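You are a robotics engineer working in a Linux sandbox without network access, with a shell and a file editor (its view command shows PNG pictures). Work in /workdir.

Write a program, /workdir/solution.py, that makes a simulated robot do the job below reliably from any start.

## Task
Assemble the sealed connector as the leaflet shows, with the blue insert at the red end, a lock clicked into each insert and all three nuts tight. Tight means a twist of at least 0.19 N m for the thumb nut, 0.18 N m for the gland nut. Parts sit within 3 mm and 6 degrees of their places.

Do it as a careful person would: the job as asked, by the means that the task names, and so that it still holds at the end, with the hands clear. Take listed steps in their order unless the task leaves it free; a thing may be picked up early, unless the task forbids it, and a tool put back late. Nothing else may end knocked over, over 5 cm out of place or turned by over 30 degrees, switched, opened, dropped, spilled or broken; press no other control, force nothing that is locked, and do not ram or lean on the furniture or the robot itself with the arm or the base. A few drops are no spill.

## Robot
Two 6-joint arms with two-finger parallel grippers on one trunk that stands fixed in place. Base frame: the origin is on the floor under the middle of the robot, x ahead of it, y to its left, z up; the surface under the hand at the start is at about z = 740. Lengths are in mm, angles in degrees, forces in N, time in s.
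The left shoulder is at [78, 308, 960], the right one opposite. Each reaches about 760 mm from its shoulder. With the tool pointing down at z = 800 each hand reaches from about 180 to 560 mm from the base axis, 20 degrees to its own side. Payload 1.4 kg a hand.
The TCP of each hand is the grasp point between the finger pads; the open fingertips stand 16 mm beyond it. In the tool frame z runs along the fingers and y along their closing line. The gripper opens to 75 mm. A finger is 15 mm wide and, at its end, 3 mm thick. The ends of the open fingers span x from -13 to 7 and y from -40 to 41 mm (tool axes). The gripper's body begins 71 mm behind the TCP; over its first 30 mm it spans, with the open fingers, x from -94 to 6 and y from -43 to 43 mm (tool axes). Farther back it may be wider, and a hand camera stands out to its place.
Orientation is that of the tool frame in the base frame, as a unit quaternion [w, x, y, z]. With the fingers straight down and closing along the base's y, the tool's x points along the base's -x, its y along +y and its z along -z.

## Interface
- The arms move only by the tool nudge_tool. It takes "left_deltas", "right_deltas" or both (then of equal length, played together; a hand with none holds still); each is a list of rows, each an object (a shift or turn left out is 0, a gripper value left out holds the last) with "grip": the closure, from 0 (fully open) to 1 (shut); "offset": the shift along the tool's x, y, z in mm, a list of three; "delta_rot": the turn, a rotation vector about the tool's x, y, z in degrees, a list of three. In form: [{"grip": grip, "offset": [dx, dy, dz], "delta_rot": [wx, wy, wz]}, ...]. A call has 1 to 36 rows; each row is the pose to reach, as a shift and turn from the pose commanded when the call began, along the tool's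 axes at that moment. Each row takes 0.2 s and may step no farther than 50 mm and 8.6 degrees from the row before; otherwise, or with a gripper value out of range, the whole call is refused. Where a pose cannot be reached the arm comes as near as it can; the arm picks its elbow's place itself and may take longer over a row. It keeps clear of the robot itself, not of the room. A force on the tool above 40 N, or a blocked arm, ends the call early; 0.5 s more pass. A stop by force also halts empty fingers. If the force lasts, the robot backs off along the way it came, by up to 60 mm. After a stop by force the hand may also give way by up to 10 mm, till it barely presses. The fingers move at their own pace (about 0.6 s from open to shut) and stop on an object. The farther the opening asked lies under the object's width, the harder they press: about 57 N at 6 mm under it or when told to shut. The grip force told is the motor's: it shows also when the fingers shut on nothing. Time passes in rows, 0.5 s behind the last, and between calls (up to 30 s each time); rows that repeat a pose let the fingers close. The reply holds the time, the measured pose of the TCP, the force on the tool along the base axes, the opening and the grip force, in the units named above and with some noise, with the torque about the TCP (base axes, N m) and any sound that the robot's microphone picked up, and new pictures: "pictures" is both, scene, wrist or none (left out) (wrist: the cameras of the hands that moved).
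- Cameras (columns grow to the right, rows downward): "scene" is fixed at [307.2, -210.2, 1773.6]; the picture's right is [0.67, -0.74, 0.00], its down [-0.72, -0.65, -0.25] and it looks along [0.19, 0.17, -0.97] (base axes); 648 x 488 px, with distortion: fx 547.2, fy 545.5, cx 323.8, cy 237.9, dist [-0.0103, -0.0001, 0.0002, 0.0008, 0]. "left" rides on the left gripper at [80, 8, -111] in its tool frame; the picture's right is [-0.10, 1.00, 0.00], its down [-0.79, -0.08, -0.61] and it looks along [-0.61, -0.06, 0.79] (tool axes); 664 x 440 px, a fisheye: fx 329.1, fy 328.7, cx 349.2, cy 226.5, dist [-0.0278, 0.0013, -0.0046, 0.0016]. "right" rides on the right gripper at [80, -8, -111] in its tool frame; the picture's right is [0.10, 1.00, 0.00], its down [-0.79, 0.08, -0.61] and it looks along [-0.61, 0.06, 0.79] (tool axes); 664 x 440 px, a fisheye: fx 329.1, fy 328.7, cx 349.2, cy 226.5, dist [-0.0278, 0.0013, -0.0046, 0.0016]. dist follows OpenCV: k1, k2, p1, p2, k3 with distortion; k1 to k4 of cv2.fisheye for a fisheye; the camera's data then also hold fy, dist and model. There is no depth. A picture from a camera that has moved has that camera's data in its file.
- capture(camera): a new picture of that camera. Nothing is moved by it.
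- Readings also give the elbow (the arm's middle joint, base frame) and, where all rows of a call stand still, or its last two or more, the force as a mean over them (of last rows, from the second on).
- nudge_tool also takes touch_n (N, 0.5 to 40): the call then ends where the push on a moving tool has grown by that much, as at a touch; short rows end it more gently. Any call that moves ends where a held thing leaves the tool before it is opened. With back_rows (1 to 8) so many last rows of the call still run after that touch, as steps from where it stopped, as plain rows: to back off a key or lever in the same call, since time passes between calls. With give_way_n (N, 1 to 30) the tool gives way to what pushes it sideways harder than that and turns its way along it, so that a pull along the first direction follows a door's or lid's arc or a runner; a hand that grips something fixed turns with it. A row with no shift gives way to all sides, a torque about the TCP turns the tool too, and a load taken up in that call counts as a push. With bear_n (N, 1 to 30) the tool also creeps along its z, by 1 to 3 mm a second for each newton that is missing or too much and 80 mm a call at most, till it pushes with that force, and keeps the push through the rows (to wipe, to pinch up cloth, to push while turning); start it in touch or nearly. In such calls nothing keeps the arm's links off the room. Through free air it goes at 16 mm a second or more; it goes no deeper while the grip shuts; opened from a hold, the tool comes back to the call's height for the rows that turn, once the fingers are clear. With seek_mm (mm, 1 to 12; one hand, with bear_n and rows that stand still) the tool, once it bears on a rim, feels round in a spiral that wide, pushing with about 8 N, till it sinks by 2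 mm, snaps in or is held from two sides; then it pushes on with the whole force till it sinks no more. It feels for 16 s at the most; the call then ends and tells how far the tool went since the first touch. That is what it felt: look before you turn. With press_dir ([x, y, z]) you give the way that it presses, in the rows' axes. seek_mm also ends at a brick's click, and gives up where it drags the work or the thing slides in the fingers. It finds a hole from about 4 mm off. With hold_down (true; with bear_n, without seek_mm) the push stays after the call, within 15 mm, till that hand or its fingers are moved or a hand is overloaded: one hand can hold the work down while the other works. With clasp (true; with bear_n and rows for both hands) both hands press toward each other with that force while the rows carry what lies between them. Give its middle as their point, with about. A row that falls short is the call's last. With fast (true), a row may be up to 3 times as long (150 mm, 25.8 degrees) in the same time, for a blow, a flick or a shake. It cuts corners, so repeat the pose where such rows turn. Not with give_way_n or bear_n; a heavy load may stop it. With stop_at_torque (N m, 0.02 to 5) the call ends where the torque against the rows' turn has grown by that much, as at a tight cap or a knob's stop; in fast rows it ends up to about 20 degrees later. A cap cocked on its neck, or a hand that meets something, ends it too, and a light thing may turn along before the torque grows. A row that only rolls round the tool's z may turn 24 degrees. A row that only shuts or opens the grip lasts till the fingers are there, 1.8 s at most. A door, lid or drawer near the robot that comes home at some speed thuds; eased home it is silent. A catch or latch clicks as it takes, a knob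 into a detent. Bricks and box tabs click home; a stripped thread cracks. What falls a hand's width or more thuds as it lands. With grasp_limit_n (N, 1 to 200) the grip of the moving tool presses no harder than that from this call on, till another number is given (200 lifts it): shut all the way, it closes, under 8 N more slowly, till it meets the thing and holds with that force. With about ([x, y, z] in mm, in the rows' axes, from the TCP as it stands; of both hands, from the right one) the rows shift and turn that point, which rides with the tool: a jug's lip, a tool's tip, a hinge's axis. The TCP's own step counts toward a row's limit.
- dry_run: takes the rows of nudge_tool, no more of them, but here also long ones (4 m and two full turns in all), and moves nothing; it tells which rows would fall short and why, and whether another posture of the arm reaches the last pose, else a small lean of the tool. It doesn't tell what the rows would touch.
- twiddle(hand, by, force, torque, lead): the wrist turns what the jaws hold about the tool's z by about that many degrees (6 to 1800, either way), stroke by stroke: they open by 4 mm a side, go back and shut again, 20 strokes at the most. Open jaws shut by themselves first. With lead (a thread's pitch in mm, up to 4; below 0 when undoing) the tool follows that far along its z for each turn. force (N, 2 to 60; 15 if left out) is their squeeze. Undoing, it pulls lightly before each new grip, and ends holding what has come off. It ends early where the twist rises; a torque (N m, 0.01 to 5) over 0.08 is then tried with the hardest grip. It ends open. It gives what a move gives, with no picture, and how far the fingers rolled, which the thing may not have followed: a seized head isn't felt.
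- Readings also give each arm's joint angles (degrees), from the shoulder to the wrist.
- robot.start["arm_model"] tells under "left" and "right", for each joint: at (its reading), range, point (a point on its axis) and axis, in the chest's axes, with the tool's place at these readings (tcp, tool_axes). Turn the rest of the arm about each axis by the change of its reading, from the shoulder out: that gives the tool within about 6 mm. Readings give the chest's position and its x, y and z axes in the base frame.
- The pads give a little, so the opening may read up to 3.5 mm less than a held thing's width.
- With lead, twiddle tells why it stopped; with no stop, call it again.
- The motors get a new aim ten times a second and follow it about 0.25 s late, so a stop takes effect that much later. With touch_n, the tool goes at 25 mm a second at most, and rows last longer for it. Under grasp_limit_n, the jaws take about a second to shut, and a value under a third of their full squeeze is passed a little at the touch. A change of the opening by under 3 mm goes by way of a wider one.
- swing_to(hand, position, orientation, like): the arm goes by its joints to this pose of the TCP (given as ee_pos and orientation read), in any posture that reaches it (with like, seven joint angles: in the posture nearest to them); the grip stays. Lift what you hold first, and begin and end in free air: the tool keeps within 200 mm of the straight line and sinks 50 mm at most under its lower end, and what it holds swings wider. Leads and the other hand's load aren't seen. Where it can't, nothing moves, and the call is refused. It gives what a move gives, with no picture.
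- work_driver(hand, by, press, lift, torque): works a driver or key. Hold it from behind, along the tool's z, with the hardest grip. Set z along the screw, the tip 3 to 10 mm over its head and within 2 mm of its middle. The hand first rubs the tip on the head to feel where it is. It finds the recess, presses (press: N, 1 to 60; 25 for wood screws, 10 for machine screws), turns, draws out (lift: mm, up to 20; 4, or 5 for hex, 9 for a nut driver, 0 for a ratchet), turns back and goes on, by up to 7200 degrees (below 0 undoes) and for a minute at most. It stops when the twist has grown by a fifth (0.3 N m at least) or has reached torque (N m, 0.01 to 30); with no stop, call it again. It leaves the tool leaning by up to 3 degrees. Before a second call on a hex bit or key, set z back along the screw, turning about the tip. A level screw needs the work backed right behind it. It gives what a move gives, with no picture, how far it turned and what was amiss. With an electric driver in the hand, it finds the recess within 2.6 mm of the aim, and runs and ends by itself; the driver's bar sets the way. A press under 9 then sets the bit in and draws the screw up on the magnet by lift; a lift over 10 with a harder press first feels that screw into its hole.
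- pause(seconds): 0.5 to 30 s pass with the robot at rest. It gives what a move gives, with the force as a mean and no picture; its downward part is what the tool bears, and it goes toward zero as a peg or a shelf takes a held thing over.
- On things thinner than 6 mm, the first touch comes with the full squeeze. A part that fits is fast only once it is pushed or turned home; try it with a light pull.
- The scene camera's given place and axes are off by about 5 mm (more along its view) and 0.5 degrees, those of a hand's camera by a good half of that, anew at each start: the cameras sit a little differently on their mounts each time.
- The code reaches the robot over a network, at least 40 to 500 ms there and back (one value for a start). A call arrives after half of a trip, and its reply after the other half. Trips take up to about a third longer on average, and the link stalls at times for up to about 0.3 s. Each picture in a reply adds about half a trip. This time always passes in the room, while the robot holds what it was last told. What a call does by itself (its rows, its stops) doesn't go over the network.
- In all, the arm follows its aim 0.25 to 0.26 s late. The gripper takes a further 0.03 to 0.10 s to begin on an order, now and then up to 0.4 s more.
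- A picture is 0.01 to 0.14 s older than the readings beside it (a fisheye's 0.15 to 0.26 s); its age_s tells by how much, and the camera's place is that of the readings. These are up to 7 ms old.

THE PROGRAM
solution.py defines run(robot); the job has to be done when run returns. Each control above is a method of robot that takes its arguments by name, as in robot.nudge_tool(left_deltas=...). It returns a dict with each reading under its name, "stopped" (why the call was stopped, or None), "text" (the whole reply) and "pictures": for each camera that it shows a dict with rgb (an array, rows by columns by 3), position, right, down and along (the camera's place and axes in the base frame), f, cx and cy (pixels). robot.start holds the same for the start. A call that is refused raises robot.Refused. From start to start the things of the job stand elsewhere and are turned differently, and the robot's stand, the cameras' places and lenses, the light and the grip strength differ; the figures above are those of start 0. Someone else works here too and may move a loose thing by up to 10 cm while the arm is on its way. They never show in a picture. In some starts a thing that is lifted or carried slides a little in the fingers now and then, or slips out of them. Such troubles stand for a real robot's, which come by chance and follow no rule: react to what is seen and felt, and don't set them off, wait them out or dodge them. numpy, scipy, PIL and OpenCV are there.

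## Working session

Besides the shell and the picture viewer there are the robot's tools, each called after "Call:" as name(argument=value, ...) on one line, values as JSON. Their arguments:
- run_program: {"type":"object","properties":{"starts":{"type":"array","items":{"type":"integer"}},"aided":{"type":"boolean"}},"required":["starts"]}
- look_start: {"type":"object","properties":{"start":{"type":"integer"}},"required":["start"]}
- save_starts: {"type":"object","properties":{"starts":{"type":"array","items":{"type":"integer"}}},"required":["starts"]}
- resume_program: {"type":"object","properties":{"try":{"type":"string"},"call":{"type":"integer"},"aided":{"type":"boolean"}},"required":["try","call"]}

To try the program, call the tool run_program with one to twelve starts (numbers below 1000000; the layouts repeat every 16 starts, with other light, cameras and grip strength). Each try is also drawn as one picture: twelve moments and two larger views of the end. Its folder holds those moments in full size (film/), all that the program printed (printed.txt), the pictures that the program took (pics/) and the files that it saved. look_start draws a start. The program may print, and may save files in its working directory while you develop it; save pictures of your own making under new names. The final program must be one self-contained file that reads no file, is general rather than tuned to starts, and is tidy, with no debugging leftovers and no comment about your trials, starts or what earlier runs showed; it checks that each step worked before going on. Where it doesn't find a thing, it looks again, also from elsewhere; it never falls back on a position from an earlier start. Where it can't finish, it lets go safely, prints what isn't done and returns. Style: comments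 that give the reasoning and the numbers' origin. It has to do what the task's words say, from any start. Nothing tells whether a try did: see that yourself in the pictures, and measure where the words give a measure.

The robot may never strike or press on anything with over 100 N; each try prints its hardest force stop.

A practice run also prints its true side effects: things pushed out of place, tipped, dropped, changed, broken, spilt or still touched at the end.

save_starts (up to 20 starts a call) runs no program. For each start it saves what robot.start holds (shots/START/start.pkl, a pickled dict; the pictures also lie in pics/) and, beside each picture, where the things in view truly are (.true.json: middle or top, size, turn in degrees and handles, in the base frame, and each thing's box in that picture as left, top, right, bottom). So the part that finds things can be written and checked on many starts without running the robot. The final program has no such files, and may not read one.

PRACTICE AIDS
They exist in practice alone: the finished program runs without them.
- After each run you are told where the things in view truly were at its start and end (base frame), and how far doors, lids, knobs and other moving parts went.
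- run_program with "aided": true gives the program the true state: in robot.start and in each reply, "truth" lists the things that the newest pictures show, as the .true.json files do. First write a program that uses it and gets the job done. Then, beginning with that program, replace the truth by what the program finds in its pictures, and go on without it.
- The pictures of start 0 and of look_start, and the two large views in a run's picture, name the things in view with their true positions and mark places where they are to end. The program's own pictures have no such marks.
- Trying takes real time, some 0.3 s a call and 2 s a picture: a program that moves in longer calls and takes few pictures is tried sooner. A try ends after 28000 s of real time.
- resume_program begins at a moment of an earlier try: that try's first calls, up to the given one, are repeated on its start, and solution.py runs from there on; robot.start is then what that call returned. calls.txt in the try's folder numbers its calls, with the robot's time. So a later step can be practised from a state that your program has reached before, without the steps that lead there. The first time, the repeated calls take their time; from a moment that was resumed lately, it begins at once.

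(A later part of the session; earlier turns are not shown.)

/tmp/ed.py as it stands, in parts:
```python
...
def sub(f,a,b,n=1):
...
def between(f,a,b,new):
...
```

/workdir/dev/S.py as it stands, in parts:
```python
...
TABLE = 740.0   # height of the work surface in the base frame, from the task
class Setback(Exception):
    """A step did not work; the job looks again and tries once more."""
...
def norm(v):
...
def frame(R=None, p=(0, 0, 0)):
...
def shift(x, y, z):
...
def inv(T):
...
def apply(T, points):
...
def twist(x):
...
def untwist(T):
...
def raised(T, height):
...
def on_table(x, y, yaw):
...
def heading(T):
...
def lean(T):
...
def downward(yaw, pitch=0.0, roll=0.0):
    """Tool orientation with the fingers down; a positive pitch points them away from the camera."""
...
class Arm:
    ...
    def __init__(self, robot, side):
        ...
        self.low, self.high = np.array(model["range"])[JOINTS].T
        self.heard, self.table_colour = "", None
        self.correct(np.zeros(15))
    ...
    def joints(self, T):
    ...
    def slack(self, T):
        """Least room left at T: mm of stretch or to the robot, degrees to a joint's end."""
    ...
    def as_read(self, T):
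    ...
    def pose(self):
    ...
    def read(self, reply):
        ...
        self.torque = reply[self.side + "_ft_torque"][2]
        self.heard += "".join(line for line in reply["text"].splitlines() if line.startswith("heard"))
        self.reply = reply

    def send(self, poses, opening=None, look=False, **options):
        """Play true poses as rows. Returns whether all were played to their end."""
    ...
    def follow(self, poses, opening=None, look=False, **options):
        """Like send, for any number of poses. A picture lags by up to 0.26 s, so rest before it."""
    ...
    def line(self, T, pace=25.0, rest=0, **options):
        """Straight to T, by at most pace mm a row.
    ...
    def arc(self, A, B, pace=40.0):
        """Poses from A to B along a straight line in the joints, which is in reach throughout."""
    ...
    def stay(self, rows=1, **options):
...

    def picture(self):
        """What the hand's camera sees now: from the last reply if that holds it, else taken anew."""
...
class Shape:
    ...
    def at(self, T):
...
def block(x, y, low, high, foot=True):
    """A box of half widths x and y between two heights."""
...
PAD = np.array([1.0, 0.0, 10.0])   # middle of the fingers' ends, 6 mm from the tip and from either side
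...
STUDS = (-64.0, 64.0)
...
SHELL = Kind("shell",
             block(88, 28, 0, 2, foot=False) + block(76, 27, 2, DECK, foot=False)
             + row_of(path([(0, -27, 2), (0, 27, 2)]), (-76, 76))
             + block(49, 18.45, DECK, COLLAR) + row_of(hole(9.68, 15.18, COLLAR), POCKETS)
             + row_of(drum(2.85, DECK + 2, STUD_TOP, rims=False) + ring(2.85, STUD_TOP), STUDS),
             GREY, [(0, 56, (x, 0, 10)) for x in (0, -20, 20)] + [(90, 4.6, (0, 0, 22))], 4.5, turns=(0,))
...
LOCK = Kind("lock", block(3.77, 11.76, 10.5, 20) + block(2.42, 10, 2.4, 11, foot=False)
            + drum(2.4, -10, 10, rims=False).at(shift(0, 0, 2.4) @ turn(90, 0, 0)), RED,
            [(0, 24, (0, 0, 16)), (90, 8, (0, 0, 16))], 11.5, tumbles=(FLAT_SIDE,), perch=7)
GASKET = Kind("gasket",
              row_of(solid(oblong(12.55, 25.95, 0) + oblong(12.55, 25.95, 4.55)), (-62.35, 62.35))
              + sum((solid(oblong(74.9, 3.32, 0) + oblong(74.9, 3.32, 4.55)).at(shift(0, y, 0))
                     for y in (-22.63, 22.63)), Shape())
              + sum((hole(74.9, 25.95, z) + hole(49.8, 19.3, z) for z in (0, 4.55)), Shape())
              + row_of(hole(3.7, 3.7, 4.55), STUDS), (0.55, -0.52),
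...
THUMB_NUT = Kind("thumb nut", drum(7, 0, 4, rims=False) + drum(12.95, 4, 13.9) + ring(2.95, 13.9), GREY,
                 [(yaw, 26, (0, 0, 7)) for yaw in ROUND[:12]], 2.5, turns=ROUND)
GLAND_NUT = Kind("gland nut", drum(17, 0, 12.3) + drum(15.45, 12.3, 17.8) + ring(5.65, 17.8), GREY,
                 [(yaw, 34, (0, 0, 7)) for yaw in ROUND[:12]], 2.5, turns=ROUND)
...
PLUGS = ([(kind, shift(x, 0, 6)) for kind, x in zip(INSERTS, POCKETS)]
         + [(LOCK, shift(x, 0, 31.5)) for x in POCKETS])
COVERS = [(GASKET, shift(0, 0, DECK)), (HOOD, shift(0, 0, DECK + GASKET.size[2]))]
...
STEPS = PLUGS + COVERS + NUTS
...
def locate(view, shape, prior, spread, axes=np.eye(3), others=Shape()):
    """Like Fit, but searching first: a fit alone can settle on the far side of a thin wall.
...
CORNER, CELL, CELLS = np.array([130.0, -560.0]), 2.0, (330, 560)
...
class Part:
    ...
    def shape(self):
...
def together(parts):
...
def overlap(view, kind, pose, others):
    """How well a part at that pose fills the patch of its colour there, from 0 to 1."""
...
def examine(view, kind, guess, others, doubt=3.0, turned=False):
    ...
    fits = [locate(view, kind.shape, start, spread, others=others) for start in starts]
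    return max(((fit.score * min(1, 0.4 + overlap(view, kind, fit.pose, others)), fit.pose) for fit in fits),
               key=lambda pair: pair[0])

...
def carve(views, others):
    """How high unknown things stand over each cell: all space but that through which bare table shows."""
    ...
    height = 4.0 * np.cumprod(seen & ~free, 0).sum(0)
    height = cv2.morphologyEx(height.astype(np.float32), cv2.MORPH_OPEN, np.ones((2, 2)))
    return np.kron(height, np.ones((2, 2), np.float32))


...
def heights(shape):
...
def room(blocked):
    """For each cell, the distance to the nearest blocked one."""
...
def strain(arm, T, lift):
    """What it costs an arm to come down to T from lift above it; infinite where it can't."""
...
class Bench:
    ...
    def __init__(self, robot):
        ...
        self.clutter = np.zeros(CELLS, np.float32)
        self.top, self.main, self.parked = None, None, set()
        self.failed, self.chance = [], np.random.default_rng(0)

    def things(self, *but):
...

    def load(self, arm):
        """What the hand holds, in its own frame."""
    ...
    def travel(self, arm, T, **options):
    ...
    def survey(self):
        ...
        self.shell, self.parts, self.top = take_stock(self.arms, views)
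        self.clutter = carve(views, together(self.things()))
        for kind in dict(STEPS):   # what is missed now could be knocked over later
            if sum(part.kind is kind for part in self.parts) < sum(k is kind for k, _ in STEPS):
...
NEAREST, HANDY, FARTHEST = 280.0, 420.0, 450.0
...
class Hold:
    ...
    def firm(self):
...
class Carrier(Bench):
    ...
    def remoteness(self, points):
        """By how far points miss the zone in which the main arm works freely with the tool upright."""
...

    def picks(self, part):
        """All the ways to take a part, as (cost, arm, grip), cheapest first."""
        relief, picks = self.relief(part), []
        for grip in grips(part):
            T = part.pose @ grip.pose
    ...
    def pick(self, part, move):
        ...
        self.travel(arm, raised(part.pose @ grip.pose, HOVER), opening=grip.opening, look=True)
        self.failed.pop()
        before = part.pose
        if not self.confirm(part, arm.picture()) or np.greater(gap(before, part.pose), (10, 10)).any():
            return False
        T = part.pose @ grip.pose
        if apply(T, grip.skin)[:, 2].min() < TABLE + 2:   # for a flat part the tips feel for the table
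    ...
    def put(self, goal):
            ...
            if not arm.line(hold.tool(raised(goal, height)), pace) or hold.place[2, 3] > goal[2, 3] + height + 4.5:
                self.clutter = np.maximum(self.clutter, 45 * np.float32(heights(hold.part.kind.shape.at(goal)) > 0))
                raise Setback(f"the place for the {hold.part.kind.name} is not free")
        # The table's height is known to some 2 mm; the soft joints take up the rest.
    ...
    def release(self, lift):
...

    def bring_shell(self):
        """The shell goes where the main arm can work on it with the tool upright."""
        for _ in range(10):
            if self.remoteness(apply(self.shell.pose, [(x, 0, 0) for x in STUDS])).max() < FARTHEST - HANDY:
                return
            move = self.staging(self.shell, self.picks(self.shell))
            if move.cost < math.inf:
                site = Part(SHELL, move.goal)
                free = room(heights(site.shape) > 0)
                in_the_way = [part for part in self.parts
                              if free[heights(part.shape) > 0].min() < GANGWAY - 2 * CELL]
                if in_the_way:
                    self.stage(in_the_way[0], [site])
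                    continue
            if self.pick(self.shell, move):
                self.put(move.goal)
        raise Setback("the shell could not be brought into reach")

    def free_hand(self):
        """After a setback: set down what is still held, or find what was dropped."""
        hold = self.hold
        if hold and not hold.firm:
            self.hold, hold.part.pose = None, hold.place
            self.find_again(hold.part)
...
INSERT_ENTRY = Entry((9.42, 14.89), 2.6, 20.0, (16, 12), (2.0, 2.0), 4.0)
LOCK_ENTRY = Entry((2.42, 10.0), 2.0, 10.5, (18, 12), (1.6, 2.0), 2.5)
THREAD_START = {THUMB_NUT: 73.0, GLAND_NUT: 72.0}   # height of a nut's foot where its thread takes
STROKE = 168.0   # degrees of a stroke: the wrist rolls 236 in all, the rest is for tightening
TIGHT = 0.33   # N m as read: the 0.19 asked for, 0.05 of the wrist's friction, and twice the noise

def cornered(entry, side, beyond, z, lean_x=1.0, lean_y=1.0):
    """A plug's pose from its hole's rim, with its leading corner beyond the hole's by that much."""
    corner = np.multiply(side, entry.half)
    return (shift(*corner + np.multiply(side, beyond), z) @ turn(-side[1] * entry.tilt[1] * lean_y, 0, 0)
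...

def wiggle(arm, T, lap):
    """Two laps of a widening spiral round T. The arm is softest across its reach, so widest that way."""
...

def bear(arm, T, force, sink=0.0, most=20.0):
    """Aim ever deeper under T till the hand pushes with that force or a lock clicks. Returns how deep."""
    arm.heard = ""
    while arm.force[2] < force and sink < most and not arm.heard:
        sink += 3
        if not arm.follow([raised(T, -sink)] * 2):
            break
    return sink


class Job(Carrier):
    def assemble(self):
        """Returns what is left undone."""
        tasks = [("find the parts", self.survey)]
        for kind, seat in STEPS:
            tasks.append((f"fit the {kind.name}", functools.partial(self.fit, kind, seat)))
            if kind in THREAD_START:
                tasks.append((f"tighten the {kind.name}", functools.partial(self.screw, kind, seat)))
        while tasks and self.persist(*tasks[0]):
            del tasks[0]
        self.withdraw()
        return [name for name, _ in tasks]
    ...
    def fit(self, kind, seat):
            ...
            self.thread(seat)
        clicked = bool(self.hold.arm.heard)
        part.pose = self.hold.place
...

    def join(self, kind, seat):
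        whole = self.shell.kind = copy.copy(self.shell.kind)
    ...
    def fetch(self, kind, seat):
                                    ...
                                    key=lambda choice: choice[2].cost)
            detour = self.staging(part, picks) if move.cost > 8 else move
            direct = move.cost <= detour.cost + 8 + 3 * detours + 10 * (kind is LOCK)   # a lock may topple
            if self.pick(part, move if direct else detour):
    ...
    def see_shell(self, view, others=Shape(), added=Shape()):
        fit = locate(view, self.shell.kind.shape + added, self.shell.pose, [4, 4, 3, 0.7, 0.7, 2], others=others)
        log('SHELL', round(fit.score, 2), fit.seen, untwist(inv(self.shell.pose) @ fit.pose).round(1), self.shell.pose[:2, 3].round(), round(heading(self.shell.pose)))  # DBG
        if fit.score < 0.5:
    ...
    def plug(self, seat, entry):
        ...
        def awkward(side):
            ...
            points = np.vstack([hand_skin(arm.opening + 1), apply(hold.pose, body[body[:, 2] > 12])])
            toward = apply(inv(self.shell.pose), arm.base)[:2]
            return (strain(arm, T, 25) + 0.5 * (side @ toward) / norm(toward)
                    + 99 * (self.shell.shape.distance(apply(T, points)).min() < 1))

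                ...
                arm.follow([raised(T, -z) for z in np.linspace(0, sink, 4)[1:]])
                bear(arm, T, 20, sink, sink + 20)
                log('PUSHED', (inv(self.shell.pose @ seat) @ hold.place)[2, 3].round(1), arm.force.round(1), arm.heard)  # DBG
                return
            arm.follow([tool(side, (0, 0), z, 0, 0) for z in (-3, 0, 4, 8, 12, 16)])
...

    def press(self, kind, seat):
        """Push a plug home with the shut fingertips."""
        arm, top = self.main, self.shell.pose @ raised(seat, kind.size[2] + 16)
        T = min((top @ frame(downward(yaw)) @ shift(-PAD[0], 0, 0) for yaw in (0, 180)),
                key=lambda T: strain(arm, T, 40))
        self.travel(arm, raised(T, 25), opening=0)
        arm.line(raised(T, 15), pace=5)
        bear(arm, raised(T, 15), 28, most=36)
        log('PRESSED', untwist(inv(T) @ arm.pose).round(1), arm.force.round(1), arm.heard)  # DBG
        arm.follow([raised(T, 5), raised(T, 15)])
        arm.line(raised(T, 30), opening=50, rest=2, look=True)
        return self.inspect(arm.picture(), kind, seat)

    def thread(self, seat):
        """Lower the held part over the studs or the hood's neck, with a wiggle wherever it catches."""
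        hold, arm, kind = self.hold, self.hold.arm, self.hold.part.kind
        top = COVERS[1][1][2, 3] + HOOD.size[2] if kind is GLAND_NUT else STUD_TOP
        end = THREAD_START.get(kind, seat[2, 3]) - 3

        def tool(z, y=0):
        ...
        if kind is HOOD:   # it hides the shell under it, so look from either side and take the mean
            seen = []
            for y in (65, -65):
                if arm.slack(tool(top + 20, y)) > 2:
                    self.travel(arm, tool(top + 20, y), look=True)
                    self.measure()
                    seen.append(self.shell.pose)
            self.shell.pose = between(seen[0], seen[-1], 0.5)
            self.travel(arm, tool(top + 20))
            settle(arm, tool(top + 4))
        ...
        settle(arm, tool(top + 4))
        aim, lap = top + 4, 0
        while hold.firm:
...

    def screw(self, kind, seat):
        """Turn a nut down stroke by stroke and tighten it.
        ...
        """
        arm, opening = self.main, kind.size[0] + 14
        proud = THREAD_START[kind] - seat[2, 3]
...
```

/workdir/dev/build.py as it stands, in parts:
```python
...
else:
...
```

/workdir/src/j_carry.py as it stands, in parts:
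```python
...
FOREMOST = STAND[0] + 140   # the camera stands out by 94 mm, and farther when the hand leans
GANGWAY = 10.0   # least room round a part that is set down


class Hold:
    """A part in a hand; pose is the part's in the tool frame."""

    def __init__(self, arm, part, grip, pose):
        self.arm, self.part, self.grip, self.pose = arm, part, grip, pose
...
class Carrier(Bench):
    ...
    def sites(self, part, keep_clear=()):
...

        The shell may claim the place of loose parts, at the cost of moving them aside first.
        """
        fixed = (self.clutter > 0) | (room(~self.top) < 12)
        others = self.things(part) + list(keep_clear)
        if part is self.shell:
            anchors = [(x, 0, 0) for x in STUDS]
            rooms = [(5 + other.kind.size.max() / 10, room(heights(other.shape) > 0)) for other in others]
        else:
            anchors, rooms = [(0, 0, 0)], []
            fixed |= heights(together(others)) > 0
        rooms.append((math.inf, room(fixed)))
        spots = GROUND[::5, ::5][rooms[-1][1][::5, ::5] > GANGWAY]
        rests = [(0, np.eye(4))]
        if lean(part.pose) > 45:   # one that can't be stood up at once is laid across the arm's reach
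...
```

```bash
cd /workdir/dev; ./lg.sh 025_start5 "^\[(20[5-9]|21[0-3])\] " 170;  ./lg.sh 025_start5 "^\[(24[5-9]|25[0-6])\] r" 170
```

```text
[205] l 7 at [339.5 -115.9 806.8] err [-1 -3.9 1.7 -1.4 0.6 -0.4] F [-0.3 0.1 -0.2] w 23 
[206] l 3 at [339.8 -116.6 805.8] err [0.3 -1.3 1 -0.4 0.4 -0.4] F [-1 1.3 -0.1] w 23 
[206] ENTER [1 1] [1.3, 3, inf, inf] -4.6 3.3 6.1 [-1 1.3 -0.1]
[207] l 3 at [339.9 -116.6 805.8] err [0.4 -1.3 1 -0.4 0.4 -0.4] F [-1 1 0.1] w 23 
[208] l 2 at [339.6 -116.7 803.6] err [0.1 -1.3 1.8 -0.5 0.3 -0.4] F [-0.3 -0.6 1.5] w 23 
[209] l 2 at [338.7 -117.6 801.9] err [-0.8 -2.2 3 -0.7 0.3 -0.5] F [2.1 -2.7 4.5] w 23 heard: snap
[209] PUSHED 0 [2.1 -2.7 4.5] heard: snap
[210] l 2 at [338.7 -117.8 802.6] err [-0 -0.2 0.7 -0.3 -0.1 0.1] F [-0.1 0.3 1.7] w 23 heard: pop
[211] l 1 at [338.9 -117.7 803 ] err [0.2 0.1 0.4 -0.1 0.2 -0.4] F [-1.2 1.9 0.5] w 38 
[212] l 4 at [339.8 -116.9 834.8] err [0.9 0.9 -3.1 0.5 0.3 -0.1] F [0.5 -0.9 -0.6] w 38 
[212] view 59
[212] SHELL 0.82 789 [-1 -3.2 1 0.2 -0.1 -1.2] [372 -96] 31
[212] INSPECT lock 0.94 52 [-0 -0.1 0.4 0 -0.3 0 ] TRUE [341, -116, 782] yaw -150 tilt 0 foot 772.0
[212] TASK fit the lock 0
[212] PICK lock left cost 8.9 pitch 5 w 24 at [508 121 739] 0 to [362 -105 775] 30
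[213] l 18 at [519.7 113 874.4] err [4.4 -1.8 4.2 -0.4 -1.3 0.3] F [0.3 1.2 0.3] w 38 
[245] r 2 at [363.1 -98.8 817.9] err [-0.1 0.8 1.2 -0 0.3 0.2] F [0.2 -0.8 -0.2] w 0 
[246] r 2 at [362.6 -98.6 813.7] err [-0.7 1 0 -0 0.3 0.2] F [-0.3 0.8 -0.2] w 0 
[247] r 2 at [362.9 -99.2 810.7] err [-0.3 0.4 -0 -0 0.3 0.2] F [0 0 -0.1] w 0 
[248] r 2 at [363.2 -98.6 807.5] err [-0 1 -0.1 -0.2 -0 0.2] F [1.6 1.3 3.5] w 0 
[249] r 2 at [362.8 -98.7 806.7] err [-0.4 0.9 2.1 -0.2 -0 0.2] F [1.1 0 7.6] w 0 
[250] r 2 at [362.2 -98.8 806.6] err [-1 0.8 5 -0.2 0.1 0.2] F [2 3.1 12.1] w 0 
[251] r 2 at [362.4 -99.2 805.8] err [-0.8 0.4 7.1 -0.2 0.1 0.2] F [1.9 1.5 16.9] w 0 
[252] r 2 at [361.6 -98.7 805 ] err [-1.6 0.9 9.3 -0.2 0.2 0.2] F [1.7 0.7 21.7] w 0 
[253] r 2 at [359.8 -100.2 803.3] err [-3.4 -0.6 10.7 -0.5 0.4 0.3] F [1.8 1 25.9] w 0 
[254] r 2 at [359.3 -100.2 801.8] err [-4 -0.6 12.1 -0.6 0.7 0.3] F [1.5 0.5 28.4] w 0 
[255] r 2 at [361.7 -99.2 823.9] err [-1.5 0.4 -1.8 -0.2 -0 0.1] F [0.3 -1 0.2] w 0 
[256] r 4 at [363.2 -99.4 839.7] err [-0 0.2 -0.9 -0.2 0.1 -0 ] F [-0.1 0.3 -0.8] w 49.9 
```

```bash
cd /workdir; cat > solution.py <<'E'
def run(robot):
    f=open('out.txt','w')
    def show(r,tag):
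        print(tag, r['left_ee_pos'], 'F',r['left_wrist_force'], [l for l in r['text'].split('\n') if l.startswith(('heard','stopped'))], file=f, flush=True)
    show(robot.nudge_tool(left_deltas=[{"grip":1}]*2),'shut')
    show(robot.nudge_tool(left_deltas=[{"offset":[0,0,12]}]*2),'near')
    for i in range(14):
        r=robot.nudge_tool(left_deltas=[{"offset":[0,0,2]}]*2); show(r,i)
        if r['left_wrist_force'][2]>13: break
    f.close()
E
```

```text
(no output)
```

Call:
resume_program(try="025_start5", call=212, aided=true)

```text
start 5: the program ran to its end; ended at 459 s after 15 calls; force stops 0; side effects: insert lock is still touched; picture: runs/030_start5/film.png
truly, at the start (base frame, mm): connector shell middle [529.0, -42.0, 780.0], turned 11.0 degrees; blue contact insert middle [582.0, 51.0, 758.0], turned -28.0 degrees; white contact insert middle [379.0, 157.0, 758.0], turned -172.0 degrees; green contact insert middle [600.0, 114.0, 758.0], turned 163.0 degrees; yellow contact insert middle [451.0, 165.0, 758.0], turned -3.0 degrees; gasket middle [345.0, 35.0, 754.0], turned -91.0 degrees; connector hood middle [568.0, -149.0, 768.0], turned 7.0 degrees; insert lock middle [505.0, 187.0, 750.0], turned -170.0 degrees; insert lock middle [505.0, 274.0, 757.0], turned -6.0 degrees; insert lock middle [551.0, 269.0, 757.0], turned -6.0 degrees; insert lock middle [509.0, 120.0, 750.0], turned 95.0 degrees; thumb nut middle [418.0, -133.0, 747.0], turned 96.0 degrees; thumb nut middle [336.0, -206.0, 747.0], turned 66.0 degrees; gland nut middle [277.0, -16.0, 749.0], turned -42.0 degrees; clothes peg middle [350.0, 480.0, 745.0], turned -10.0 degrees; gasket rest middle [345.0, 35.0, 746.0], turned -91.0 degrees
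truly, at the end (base frame, mm): connector shell middle [372.0, -98.0, 780.0], turned 30.0 degrees; blue contact insert middle [341.0, -116.0, 764.0], turned -150.0 degrees; white contact insert middle [362.0, -104.0, 764.0], turned 30.0 degrees; green contact insert middle [383.0, -92.0, 764.0], turned 30.0 degrees; yellow contact insert middle [403.0, -81.0, 764.0], turned -150.0 degrees; gasket middle [345.0, 35.0, 754.0], turned -91.0 degrees; connector hood middle [568.0, -149.0, 768.0], turned 7.0 degrees; insert lock middle [341.0, -116.0, 782.0], turned -150.0 degrees; insert lock middle [505.0, 274.0, 757.0], turned -6.0 degrees; insert lock middle [551.0, 269.0, 757.0], turned -6.0 degrees; insert lock middle [509.0, 120.0, 750.0], turned 95.0 degrees; thumb nut middle [418.0, -133.0, 747.0], turned 96.0 degrees; thumb nut middle [336.0, -206.0, 747.0], turned 66.0 degrees; gland nut middle [277.0, -16.0, 749.0], turned -42.0 degrees; gasket rest middle [345.0, 35.0, 746.0], turned -91.0 degrees; lock rack middle [528.0, 271.0, 748.0], turned -96.0 degrees
```

```bash
cd /workdir; cat runs/030_start5/out.txt
```

```text
shut [335.8, -125.3, 839.2] F [-0.4, 1.2, 0.3] []
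near [336.5, -124.0, 828.2] F [0.6, -0.6, 0.1] []
0 [337.5, -124.2, 825.2] F [-0.3, 2.0, -0.2] []
1 [337.8, -123.9, 823.7] F [0.4, -1.2, -0.4] []
2 [338.0, -123.5, 822.0] F [0.6, -0.4, 0.2] []
3 [337.7, -123.0, 819.1] F [-0.9, 2.1, 0.3] []
4 [338.9, -123.3, 819.5] F [-1.0, 1.3, -0.4] []
5 [339.4, -123.8, 817.7] F [0.0, -0.6, 1.3] []
6 [340.5, -123.5, 815.5] F [-0.7, -0.3, -0.3] []
7 [341.0, -123.5, 814.3] F [-1.4, 0.2, 2.8] ['heard: snap']
8 [340.4, -123.8, 813.8] F [1.0, -0.8, 5.9] []
9 [340.6, -123.4, 813.2] F [0.1, -3.1, 9.7] []
10 [340.9, -123.2, 812.7] F [-2.5, 1.4, 8.6] []
11 [340.8, -123.0, 812.5] F [0.6, -0.4, 10.9] []
12 [341.0, -122.7, 811.6] F [-0.6, -0.7, 14.0] []
```

```bash
cd /workdir/dev; cat ed.py; cat > /tmp/p.py <<'E'
from ed import *
# sounds
sub('b_arm','self.heard, self.table_colour = "", None','self.clicks, self.table_colour = 0, None')
sub('b_arm','''        self.heard += "".join(line for line in reply["text"].splitlines() if line.startswith("heard"))
''','''        heard = "".join(line for line in reply["text"].splitlines() if line.startswith("heard"))
        self.clicks += heard.count("snap") - heard.count("pop")   # a lock takes, or comes undone
''')
# carving
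sub('g_find','''    height = cv2.morphologyEx(height.astype(np.float32), cv2.MORPH_OPEN, np.ones((2, 2)))
    return np.kron(height, np.ones((2, 2), np.float32))
''','''    height = np.kron(height, np.ones((2, 2))).astype(np.float32)
    return cv2.dilate(cv2.erode(height, np.ones((3, 3))), np.ones((5, 5)))
''')
sub('g_find','''    return max(((fit.score * min(1, 0.4 + overlap(view, kind, fit.pose, others)), fit.pose) for fit in fits),
               key=lambda pair: pair[0])''','''    trust = 1 if kind is THUMB_NUT and not turned else 0.4   # from near by, its steel mirrors the hand
    return max(((fit.score * min(1, trust + overlap(view, kind, fit.pose, others)), fit.pose) for fit in fits),
               key=lambda pair: pair[0])''')
# room for the nuts
sub('j_carry','''GANGWAY = 10.0   # least room round a part that is set down
''','''GANGWAY = 10.0   # least room round a part that is set down
BERTH = 32.0   # more between a nut and the shell, for the finished connector reaches up to the palm


def berth(a, b):
    return BERTH * any(one.name == SHELL.name and other in dict(NUTS) for one, other in ((a, b), (b, a)))
''')
between('j_carry','''        The shell may claim the place''','''        rests = [(0, np.eye(4))]''','''        The shell may claim the place of loose parts, at the cost of moving them aside first.
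        """
        anchors = [(x, 0, 0) for x in STUDS] if part is self.shell else [(0, 0, 0)]
        fixed, rooms = room((self.clutter > 0) | (room(~self.top) < 12)), []
        for other in self.things(part) + list(keep_clear):
            free = room(heights(other.shape) > 0) - berth(part.kind, other.kind)
            if part is self.shell and other not in keep_clear:
                rooms.append((5 + other.kind.size.max() / 10, free))
            else:
                fixed = np.minimum(fixed, free)
        rooms.append((math.inf, fixed))
        spots = GROUND[::5, ::5][fixed[::5, ::5] > GANGWAY]
''')
E
python /tmp/p.py; sed -n '/def sites/,/def staging/p' ../src/j_carry.py
```

```text
import sys
def sub(f,a,b,n=1):
    p=f'/workdir/src/{f}.py'; t=open(p).read()
    assert t.count(a)==n,(f,a[:60],t.count(a)); open(p,'w').write(t.replace(a,b))
def between(f,a,b,new):
    p=f'/workdir/src/{f}.py'; t=open(p).read()
    assert t.count(a)==1,(f,a,t.count(a)); i=t.index(a); j=t.index(b,i+1) if b else len(t); open(p,'w').write(t[:i]+new+t[j:])
    def sites(self, part, keep_clear=()):
        """For each arm, where it might set a part down in easy reach of the main arm, as (cost, pose).

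        The shell may claim the place of loose parts, at the cost of moving them aside first.
        """
        anchors = [(x, 0, 0) for x in STUDS] if part is self.shell else [(0, 0, 0)]
        fixed, rooms = room((self.clutter > 0) | (room(~self.top) < 12)), []
        for other in self.things(part) + list(keep_clear):
            free = room(heights(other.shape) > 0) - berth(part.kind, other.kind)
            if part is self.shell and other not in keep_clear:
                rooms.append((5 + other.kind.size.max() / 10, free))
            else:
                fixed = np.minimum(fixed, free)
        rooms.append((math.inf, fixed))
        spots = GROUND[::5, ::5][fixed[::5, ::5] > GANGWAY]
        rests = [(0, np.eye(4))]
        if lean(part.pose) > 45:   # one that can't be stood up at once is laid across the arm's reach
            rests += [(20, side @ turn(0, 0, yaw)) for side in part.kind.rests[1:] for yaw in (0, 180)]
        goals = {arm: [] for arm in self.arms}
        for (handicap, rest), yaw in itertools.product(rests, ROUND):
            T = turn(0, 0, yaw) @ rest
            tread = cells(spots[:, None] + np.unique(apply(T, part.kind.tread) // 5 * [5, 5, 0] + 2.5, axis=0))
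            remote = self.remoteness(spots[:, None] + apply(T, anchors))
            cost = handicap + ((remote / 12) ** 2 + 99 * (remote > FARTHEST - HANDY - 5)).sum(1)
            cost += 6 * np.abs((spots - self.main.base)[:, :2] @ T[:2, 2]) / self.radius(spots)
            for price, free in rooms:
                clear = free[tread].min(1)
                cost += np.where(clear < GANGWAY, price, np.maximum(0, 30 - clear) / 8)
            for arm in self.arms:
                total = cost + (np.maximum(0, self.radius(spots, arm) - FARTHEST) / 40) ** 2
                goals[arm] += [(total[i], shift(*spots[i]) @ T) for i in np.argsort(total)[:20]]
        return {arm: sorted(goals[arm], key=lambda goal: goal[0]) for arm in self.arms}

    def staging(self, part, picks, keep_clear=()):
```

```bash
cd /workdir/dev; cat > /tmp/p.py <<'E'
from ed import *
sub('j_carry','rooms.append((5 + other.kind.size.max() / 10, free))','rooms.append((3 + other.kind.size.max() / 10 + self.hardship(other), free))')
sub('j_carry','''    def picks(self, part):
        """All the ways to take a part, as (cost, arm, grip), cheapest first."""
        relief, picks = self.relief(part), []
''','''    def hardship(self, part, *but):
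        return min((pick[0] for pick in self.picks(part, *but)), default=math.inf)

    def picks(self, part, *but):
        """All the ways to take a part, as (cost, arm, grip), cheapest first."""
        relief, picks = self.relief(part, *but), []
''')
sub('j_carry','''        self.failed.pop()
        self.hold = hold
''','''        self.failed.pop()
        self.hold = hold
        if part.kind.perch and part.pose[2, 3] > TABLE + 4 and lean(part.pose) < 45:   # its holder stays
            self.block(part.shape, part.pose[2, 3] - TABLE)
''')
sub('j_carry','''                self.clutter = np.maximum(self.clutter, 45 * np.float32(heights(hold.part.kind.shape.at(goal)) > 0))
''','''                self.block(hold.part.kind.shape.at(goal), 45)
''')
sub('i_look','''    def load(self, arm):''','''    def block(self, shape, height):
        """Note that something of that height stands where the shape does."""
        self.clutter = np.maximum(self.clutter, np.float32(height * (heights(shape) > 0)))

    def load(self, arm):''')
between('j_carry','''    def bring_shell(self):''','''    def free_hand(self):''','''    def bring_shell(self):
        """The shell goes where it stands level and the main arm can work on it with the tool upright."""
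        shell = self.shell
        for _ in range(12):
            if lean(shell.pose) > 2.5:
                self.block(shell.shape, 1)
            elif self.remoteness(apply(shell.pose, [(x, 0, 0) for x in STUDS])).max() < FARTHEST - HANDY:
                return
            move = self.staging(shell, self.picks(shell))
            if move.cost < math.inf:
                site = Part(SHELL, move.goal)
                free = room(heights(site.shape) > 0)
                in_the_way = [part for part in self.parts if free[heights(part.shape) > 0].min()
                              < GANGWAY + berth(SHELL, part.kind) - 2 * CELL]
                if in_the_way:
                    self.stage(min(in_the_way, key=self.hardship), [site])
                    continue
            if self.pick(shell, move):
                self.put(move.goal)
                self.home = shell.pose[:3, 3]
        raise Setback("the shell could not be brought into reach")

''')
sub('i_look','''        self.top, self.main, self.parked = None, None, set()
''','''        self.top, self.home, self.main, self.parked = None, None, None, set()
''')
sub('i_look','''        self.clutter = carve(views, together(self.things()))
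''','''        self.home, self.clutter = self.shell.pose[:3, 3], carve(views, together(self.things()))
''')

# ---- the job
between('k_job','THREAD_START = {','\n\ndef cornered','''# start: height of a nut's foot over its seat where its thread takes; firm: the twist to read, in N m.
# A thumb nut's twist rises by 0.01 N m a degree. The gland nut's rises to 0.22, and then it is home.
# The readings err by up to 0.15 N m, hence the margins over the 0.19 and 0.18 that are asked for.
Thread = collections.namedtuple("Thread", "start pitch firm")
THREADS = {THUMB_NUT: Thread(6.0, 1.0, 0.35), GLAND_NUT: Thread(5.0, 1.5, 0.48)}
STROKE = 156.0   # degrees of a stroke: the wrist rolls 236 in all, the rest is for tightening
''')
between('k_job','def wiggle(','class Job(','''def bear(arm, T, force, sink=0.0, most=20.0):
    """Aim ever deeper under T till the hand pushes with that force. Returns how deep."""
    while arm.force[2] < force and sink < most:
        sink += 3
        if not arm.follow([raised(T, -sink)] * 2):
            break
    return sink


''')
between('k_job','''        for kind, seat in STEPS:
            tasks.append''','''        while tasks and''','''        for kind, seat in STEPS:
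            if kind is GASKET:
                tasks.append(("click the locks home", self.latch))
            tasks.append((f"fit the {kind.name}", functools.partial(self.fit, kind, seat)))
            if kind in THREADS:
                tasks.append((f"tighten the {kind.name}", functools.partial(self.screw, kind, seat)))
''')
between('k_job','''        clicked = bool(''','''    def join(''','''        part.pose, loose = self.hold.place, THREADS[kind].start if kind in THREADS else 0
        proud = self.inspect(self.release(90 if kind in dict(COVERS) else 35), kind, seat, loose)
        if kind in dict(PLUGS) and proud > 1.5:
            proud = self.inspect(self.press(kind, seat), kind, seat)
        if proud > loose + 2:
            part.pose = self.shell.pose @ raised(seat, proud)
            raise Setback(f"the {kind.name} stands {proud:.0f} mm too high")
        self.parts.remove(part)
        self.proud = loose
        if not loose:
            self.join(kind, seat)

    def latch(self):
        """While fewer locks have been heard to take than there are, each in turn is pressed."""
        seats = [seat for kind, seat in PLUGS if kind is LOCK]
        for seat in seats:
            if sum(arm.clicks for arm in self.arms) < len(seats):
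                self.see_shell(self.press(LOCK, seat))

''')
sub('k_job','''            detour = self.staging(part, picks) if move.cost > 8 else move
''','''            if move.cost > 20 and self.hardship(part) > self.hardship(part, self.shell) + 15:
                self.stage(self.shell, self.parts)   # the connector keeps the hand from the part
                continue
            detour = self.staging(part, picks) if move.cost > 8 else move
''')
sub('k_job','''        fit = locate(view, self.shell.kind.shape + added, self.shell.pose, [4, 4, 3, 0.7, 0.7, 2], others=others)
''','''        level = on_table(*self.shell.pose[:2, 3], heading(self.shell.pose))
        fit = locate(view, self.shell.kind.shape + added, level, [4, 4, 2.5, 0.7, 0.7, 2], others=others)
''')
sub('k_job','''            toward = apply(inv(self.shell.pose), arm.base)[:2]
            return (strain(arm, T, 25) + 0.5 * (side @ toward) / norm(toward)
''','''            home = apply(inv(self.shell.pose), self.home)[:2]   # the shell is dragged toward the corner
            return (strain(arm, T, 25) - side @ home / 20
''')
sub('k_job','''                bear(arm, T, 20, sink, sink + 20)
                log('PUSHED', (inv(self.shell.pose @ seat) @ hold.place)[2, 3].round(1), arm.force.round(1), arm.heard)  # DBG
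''','''                bear(arm, T, PUSH, sink, sink + 20)
                log('PUSHED', (inv(self.shell.pose @ seat) @ hold.place)[2, 3].round(1), arm.force.round(1), [a.clicks for a in self.arms])  # DBG
''')
sub('k_job','''LOCK_ENTRY = Entry((2.42, 10.0), 2.0, 10.5, (18, 12), (1.6, 2.0), 2.5)
''','''LOCK_ENTRY = Entry((2.42, 10.0), 2.0, 10.5, (18, 12), (1.6, 2.0), 2.5)
PUSH = 15.0   # N: three times what a lock takes
''')
between('k_job','''    def press(self''','''    def thread(self''','''    def press(self, kind, seat):
        """Push a plug home with the shut fingertips. Returns a picture."""
        arm, top = self.main, self.shell.pose @ raised(seat, kind.size[2] + 16)
        T = min((top @ frame(downward(yaw)) @ shift(-PAD[0], 0, 0) for yaw in (0, 180)),
                key=lambda T: strain(arm, T, 40))
        self.travel(arm, raised(T, 25), opening=0)
        arm.line(raised(T, 15), pace=5)
        bear(arm, raised(T, 15), PUSH, most=30)
        log('PRESSED', untwist(inv(T) @ arm.pose).round(1), arm.force.round(1), [a.clicks for a in self.arms])  # DBG
        arm.follow([raised(T, 5), raised(T, 15)])
        arm.line(raised(T, 30), opening=50, rest=2, look=True)
        return arm.picture()

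''')
sub('k_job','''        """Lower the held part over the studs or the hood's neck, with a wiggle wherever it catches."""''',
 '''        """Lower the held part over the studs or the hood's neck, feeling round wherever it catches."""''')
sub('k_job','''        end = THREAD_START.get(kind, seat[2, 3]) - 3
''','''        end = seat[2, 3] - 3 + (THREADS[kind].start if kind in THREADS else 0)
''')
sub('k_job','''            seen = []
            for y in (65, -65):
                if arm.slack(tool(top + 20, y)) > 2:
                    self.travel(arm, tool(top + 20, y), look=True)
                    self.measure()
                    seen.append(self.shell.pose)
            self.shell.pose = between(seen[0], seen[-1], 0.5)
''','''            seen = []
            for y in [y for y in (65, -65) if arm.slack(tool(top + 20, y)) > 2] or [0]:
                self.travel(arm, tool(top + 20, y), look=True)
                self.measure()
                seen.append(self.shell.pose)
            self.shell.pose = between(seen[0], seen[-1], 0.5)
''')
between('k_job','''        aim, lap = top + 4, 0''','''    def screw(self''','''
        def place():
            return (inv(self.shell.pose) @ hold.place)[:3, 3]

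        aim = top + 4
        while aim > end and (place()[2] < aim + 2.3 or arm.force[2] < 2):
            step = min(aim - end, 12 if end + 12 < aim < 58 else 3)   # the studs thicken at about 67
            aim -= step
            arm.follow([tool(aim + step / 2), tool(aim), tool(aim)])
            log('DOWN', round(aim, 1), place().round(1), arm.force.round(1))  # DBG
        for _ in range(2):
            if hold.firm and place()[2] > end + 5.5:
                arm.seek()
                log('SEEK', place().round(1), arm.force.round(1))  # DBG
        if not hold.firm or place()[2] > end + 5.5:
            arm.line(raised(arm.pose, top + 20 - place()[2]), pace=8)
            raise Setback(f"the {kind.name} does not go down")
        self.shell.pose = self.shell.pose @ shift(place()[0] - seat[0, 3], place()[1], 0)   # it slides along

''')
sub('b_arm','''    def picture(self):''','''    def seek(self):
        """Bear on a rim, feel round for the hole and sink into it."""
        down = (inv(self.reading) @ self.as_read(raised(self.pose, -10)))[:3, 3]
        self.stay(2, bear_n=8, seek_mm=4, press_dir=(down / norm(down)).tolist())
        self.aim = self.reading

    def picture(self):''')
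between('k_job','''        arm, opening = self.main, kind.size[0] + 14''','''\n\ndef run(robot)''','''        arm, opening, thread = self.main, kind.size[0] + 14, THREADS[kind]

        def upright(shell, yaw):
            return shell @ raised(seat, self.proud + kind.floor + 17) @ frame(downward(yaw))

        def follow_shell():
            self.see_shell(arm.picture(), added=kind.shape.at(raised(seat, self.proud)))

        first = min(range(0, 360, 2), key=lambda yaw: abs(arm.joints(upright(self.shell.pose, yaw))[0][5] + 100))
        # What calibration leaves of the arm's errors changes with the roll, so look at three rolls.
        seen = []
        for share in (1, 0.5, 0):
            T = raised(upright(self.shell.pose, first - STROKE * share), 14)
            if seen:
                arm.aim = arm.reading
                arm.follow(arm.arc(arm.pose, T), look=True)
            else:
                self.travel(arm, T, opening=opening, look=True)
            follow_shell()
            seen.append(self.shell.pose @ seat)
        drift = np.polyfit((1, 0.5, 0), [untwist(inv(seen[-1]) @ pose) for pose in seen], 2)

        def tool(share):
            error = seat @ twist([share * share, share, 0] @ drift) @ inv(seat)
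            return upright(self.shell.pose @ error, first - STROKE * share)

        def turned():
            angle = first - heading(inv(self.shell.pose) @ arm.pose @ frame(downward(0).T))
            return ((angle + 60) % 360 - 60) / STROKE

        arm.line(tool(0), pace=7)
        sink, tight = 0.0, False
        for _ in range(round(1.5 * 360 * thread.start / thread.pitch / STROKE)):
            arm.line(tool(0), opening=opening)
            arm.follow([tool(0)], opening=0)
            if abs(arm.opening - kind.size[0] + 1.5) > 3.5:
                arm.stay(1, opening=opening)
                raise Setback(f"the fingers did not close on the {kind.name}")
            sink = max(0, sink - 2)
            arm.follow([raised(tool(0), -sink * share) for share in (0.5, 1, 1)])
            sink = bear(arm, tool(0), 13, sink)
            rows = 36 if self.proud < thread.pitch else 20   # slowly near the end, as a stop takes effect late
            free = arm.send([raised(tool(share), -sink - 0.5 * share) for share in np.arange(1, rows + 1) / rows],
                            stop_at_torque=0.15)
            log('STROKE', round(self.proud, 1), sink, round(turned(), 2), arm.force.round(1), arm.torque, arm.opening)  # DBG
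            tight = not free and self.tighten(tool, turned(), sink, thread.firm)
            share = turned()
            arm.follow([arm.pose, tool(share)])
            arm.follow([tool(share)], opening=opening)
            self.proud = max(0, self.proud - thread.pitch * share * STROKE / 360)
            arm.send([tool(back) for back in np.linspace(share, 0, 12)[1:]] + [tool(0)], fast=True, look=True)
            if tight:
                break
            follow_shell()
        if not tight or self.inspect(arm.picture(), kind, seat, self.proud) > 2:
            raise Setback(f"the {kind.name} does not get tight at its seat")
        self.join(kind, seat)

    def tighten(self, tool, share, sink, firm):
        """On from the first resistance in small steps, bearing down harder, till the twist is firm.

        As a second proof the nut has to go on by 26 degrees, unless it is plainly home before.
        """
        arm, twists = self.main, [0.0]
        arm.follow([raised(tool(share), -sink)] * 2)
        sink = bear(arm, tool(share), 25, sink, 24)
        for angle in range(2, 90, 2):
            T = tool(share + angle / STROKE)
            if arm.slack(T) < 1 or not arm.follow([raised(T, -sink)] * 2):
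                break
            twists.append(arm.torque)
            if twists[-1] > 0.55 or angle >= 26 and min(twists[-2:]) > firm:
                log('TIGHTEN', round(share, 2), angle, arm.force.round(1), twists[1:])  # DBG
                return True
        log('TIGHTEN no', round(share, 2), arm.force.round(1), twists[1:])  # DBG
        return False
''')
sub('k_job','''class Job(Carrier):
''','''class Job(Carrier):
    proud = 0.0   # how far the nut that was put on last still stands over its seat

''')
E
python /tmp/p.py && python build.py dbg && cat p1.py | head -40
```

```text
# offline planning rehearsal on the true layouts
from d4 import *
import json
def layout(n):
    T={}
    for f in glob.glob(f'/workdir/shots/{n}/**/*.true.json',recursive=True):
        d=json.load(open(f)); d=d if isinstance(d,list) else d.get('things',d)
        for t in d: T[t['name'],tuple(t['centre'])]=t
    return list(T.values())
class Dry(Job):
    def pick(s,part,move):
        if move.cost==math.inf: raise Setback('inf '+part.kind.name)
        s.hold=Hold(move.arm,part,move.grip,inv(move.grip.pose)); s.out.append(f'{part.kind.name[:3]}:{move.arm.side[0]}{move.grip.pitch}w{move.grip.width:.0f}c{move.cost:.0f}'); return True
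    def put(s,goal): s.hold.part.pose=goal; s.hold=None; s.out[-1]+=f'>({goal[0,3]:.0f},{goal[1,3]:.0f})'
S.log=lambda *a:None
for n in map(int,sys.argv[1:]):
    j=Dry(Fake(pickle.load(open(f'/workdir/shots/{n}/start.pkl','rb')))); j.out=[]; t0=time.time()
    for t in layout(n):
        k=NAMES.get(t['name']); P=tpose(t)
        if k is None: j.clutter=np.maximum(j.clutter,heights(block(t['size'][0]/2+2,t['size'][1]/2+2,0,t['size'][2]+4).at(P)))
        elif k is SHELL: j.shell=Part(k,P)
        else: j.parts.append(Part(k,P@k.rests[1] if t['tilt']>45 else raised(P,t['centre'][2]-742.3-P[2,3]+740) if k is GASKET else P))
    j.top=(GROUND[...,0]>min(245,together(j.things()).corners[:,0].min()-3))&(GROUND[...,1]>min(-280,together(j.things()).corners[:,1].min()-3)); j.main=j.arms[1]
    try:
        for k,seat in STEPS:
            j.fetch(k,seat); j.parts.remove(j.hold.part); j.hold=None; j.join(k,seat)
    except Setback as e: j.out.append(f'FAIL {e}')
    print(n,' '.join(o for o in j.out if '>' in o or 'FAIL' in o or not re.search(r':r-?[05]w\d+c[0-4]$',o)),round(time.time()-t0),flush=True) if (re:=__import__('re')) else 0
```

```bash
cd /workdir/dev; export OMP_NUM_THREADS=1; (python p1.py 0 1 2 3 4 5 6 7 > /tmp/o1 2>&1 & python p1.py 8 9 10 11 12 13 14 15 > /tmp/o2 2>&1; wait); cat /tmp/o1 /tmp/o2 | cut -c1-420
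```

```text
0 she:r25w56c8>(300,-60) blu:l55w30c13>(360,-10) blu:r10w30c1 gre:l45w19c8>(360,-10) gre:r10w30c3 yel:r10w30c2 loc:l10w24c6 loc:l10w24c6 loc:l15w24c8 loc:l45w24c7>(360,0) gas:r25w52c12 thu:r10w26c1 8
1 she:r25w56c7>(380,-210) blu:l25w19c4>(310,-70) whi:r10w30c5 gre:l10w30c2>(310,-70) yel:l10w30c2>(310,-70) loc:l5w24c1>(310,-70) loc:l10w24c1>(310,-70) loc:l30w8c4>(300,-60) loc:l10w24c1>(310,-70) gas:r15w52c31 hoo:r10w52c2 thu:r10w26c1 thu:r10w26c1 9
2 she:r15w56c7>(450,-130) blu:l15w30c3>(300,50) gre:l25w30c3>(330,0) yel:r15w30c4 loc:r10w24c2 loc:r15w24c5 loc:l10w24c1>(310,30) loc:l35w24c4>(350,-10) gas:r5w52c10 hoo:r10w52c2 8
3 thu:r10w26c1>(420,-200) she:r20w56c3>(380,-40) blu:l35w19c4>(310,-80) whi:r10w30c2 gre:l30w19c4>(310,-80) yel:l10w30c6 loc:l15w24c7 loc:l10w24c6 loc:l5w24c9 loc:l25w8c3>(310,-70) gas:r25w52c4 hoo:r10w52c2 thu:r10w26c2 thu:r10w26c1 gla:r10w34c2 11
4 thu:r0w26c3>(330,-230) she:r15w56c13>(460,-170) blu:l20w30c4>(300,40) whi:l5w19c4>(300,50) gre:l25w19c4>(300,-10) yel:l10w19c4>(300,50) loc:l45w24c8>(300,-80) loc:l5w24c3>(300,-60) loc:l25w8c4>(300,-20) loc:l90w20c24>(299,55) loc:r95w24c22>(393,-240) loc:r45w24c8>(390,-230) hoo:r20w52c2 thu:r10w26c2 thu:r10w26c2 gla:r10w34c2 14
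5 thu:r5w26c1>(310,-150) she:r20w56c3>(430,-150) blu:l30w30c3>(310,-80) whi:l10w30c2>(310,-80) gre:l30w30c3>(310,-80) yel:l10w30c2>(310,-80) loc:l15w24c2>(310,-80) loc:l10w24c2>(310,-80) loc:l10w24c2>(310,-80) loc:l10w24c2>(310,-80) hoo:r20w52c2 thu:r10w26c2 gla:r10w34c2 13
6 gla:r5w34c3>(300,20) thu:r0w26c4>(300,-40) she:r20w56c6>(400,-190) blu:r30w30c4>(450,-240) blu:r10w30c2 whi:r10w30c2 gre:l25w19c5>(300,-80) loc:r25w24c19 loc:l10w24c3>(300,60) loc:r10w24c1 loc:l5w24c3>(300,60) loc:r10w24c1 hoo:r15w52c2 thu:r10w26c2 gla:r10w34c1 16
7 thu:r0w26c2>(310,-190) she:r15w56c4>(420,-150) blu:r35w19c5>(360,-120) blu:r10w30c1 whi:l10w30c5>(310,-110) gre:l15w30c5>(310,-110) yel:r10w30c3 loc:r10w24c2 loc:l10w24c3>(310,-110) loc:l10w24c3>(310,-110) loc:l30w8c6>(340,-120) hoo:r15w52c2 thu:r10w26c2 11
8 gla:r5w34c2>(450,-220) she:r30w56c5>(320,-150) blu:l15w30c4>(380,-60) whi:r15w30c4 gre:l15w30c8 yel:l10w30c7 loc:r20w24c9 loc:l20w24c13 loc:l15w24c8 loc:l25w24c21 hoo:r15w52c2 thu:r10w26c1 thu:r10w26c1 gla:r10w34c1 11
9 gla:r5w34c4>(480,-240) thu:r0w26c3>(300,50) she:r20w56c5>(410,-150) blu:r20w30c9 whi:l15w30c5>(350,-110) gre:l40w30c8>(350,-110) yel:r10w30c2 loc:r35w24c5>(350,-130) loc:r10w24c1 loc:l15w24c5>(350,-110) loc:l30w8c7>(350,-120) loc:r10w24c1 loc:l15w24c8>(350,-110) hoo:r15w52c2 gla:r10w34c1 17
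10 she:r10w56c7>(390,-80) blu:l10w30c1>(310,40) whi:r10w30c3 gre:r35w30c4>(310,40) gre:r10w30c2 yel:r10w30c1 loc:r10w24c2 loc:l10w24c6 loc:l15w24c8 gas:r15w52c2 hoo:r10w52c2 thu:r10w26c2 gla:r10w34c3 7
11 she:r10w56c8>(440,-110) blu:r20w30c9 whi:r10w30c3 gre:l20w19c3>(350,10) loc:r10w24c2 loc:l15w24c2>(310,30) loc:l10w24c1>(310,30) gas:r0w52c10 hoo:r10w52c2 thu:r10w26c3 thu:r20w26c3 7
12 thu:r10w26c2>(310,40) she:r25w5c11>(430,-180) blu:l35w19c6>(300,-80) whi:r10w30c2 gre:r15w30c3 yel:l0w30c4>(300,-10) loc:r10w24c2 loc:l5w24c3>(300,-70) loc:l20w8c3>(300,-20) loc:l35w24c7>(300,-60) loc:r10w24c2 gas:r5w52c23 hoo:r15w52c2 thu:r15w26c2 12
13 thu:r10w26c1>(390,-130) she:r20w56c6>(410,-230) blu:l40w30c6>(350,-70) blu:r10w30c1 gre:r35w30c4>(450,-150) gre:r10w30c1 yel:l10w30c3>(350,-70) loc:r25w24c17 loc:l10w24c2>(350,-70) loc:r10w24c1 loc:l10w24c2>(350,-70) loc:l10w24c2>(350,-70) gas:r10w52c13 hoo:r30w22c6 thu:r10w26c2 thu:r10w26c1 13
14 gla:r10w34c112>(510,-220) she:r20w56c10>(370,-190) blu:l30w30c6>(410,-60) blu:r10w30c1 gre:l20w30c5>(410,-60) gre:r10w30c1 yel:r15w30c4 loc:r25w8c3>(420,-90) loc:l15w24c4>(410,-60) loc:r10w24c1 loc:l20w24c5>(410,-60) loc:r10w24c1 loc:l30w24c6>(410,-60) loc:r10w24c1 hoo:r15w52c2 thu:r10w26c1 gla:r10w34c1 11
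15 thu:r5w26c2>(350,-160) she:r10w56c4>(450,-150) blu:r20w30c11 whi:r10w30c5 gre:l25w30c5>(300,-110) yel:l5w30c3>(300,-30) loc:l0w24c2>(300,-40) loc:l5w24c3>(300,-80) loc:l5w24c3>(300,-40) gas:r15w52c13 hoo:r50w52c12>(290,70) thu:r10w26c2 thu:r10w26c2 12
```

```bash
cd /workdir/dev; python build.py dbg
```

```text
(no output)
```

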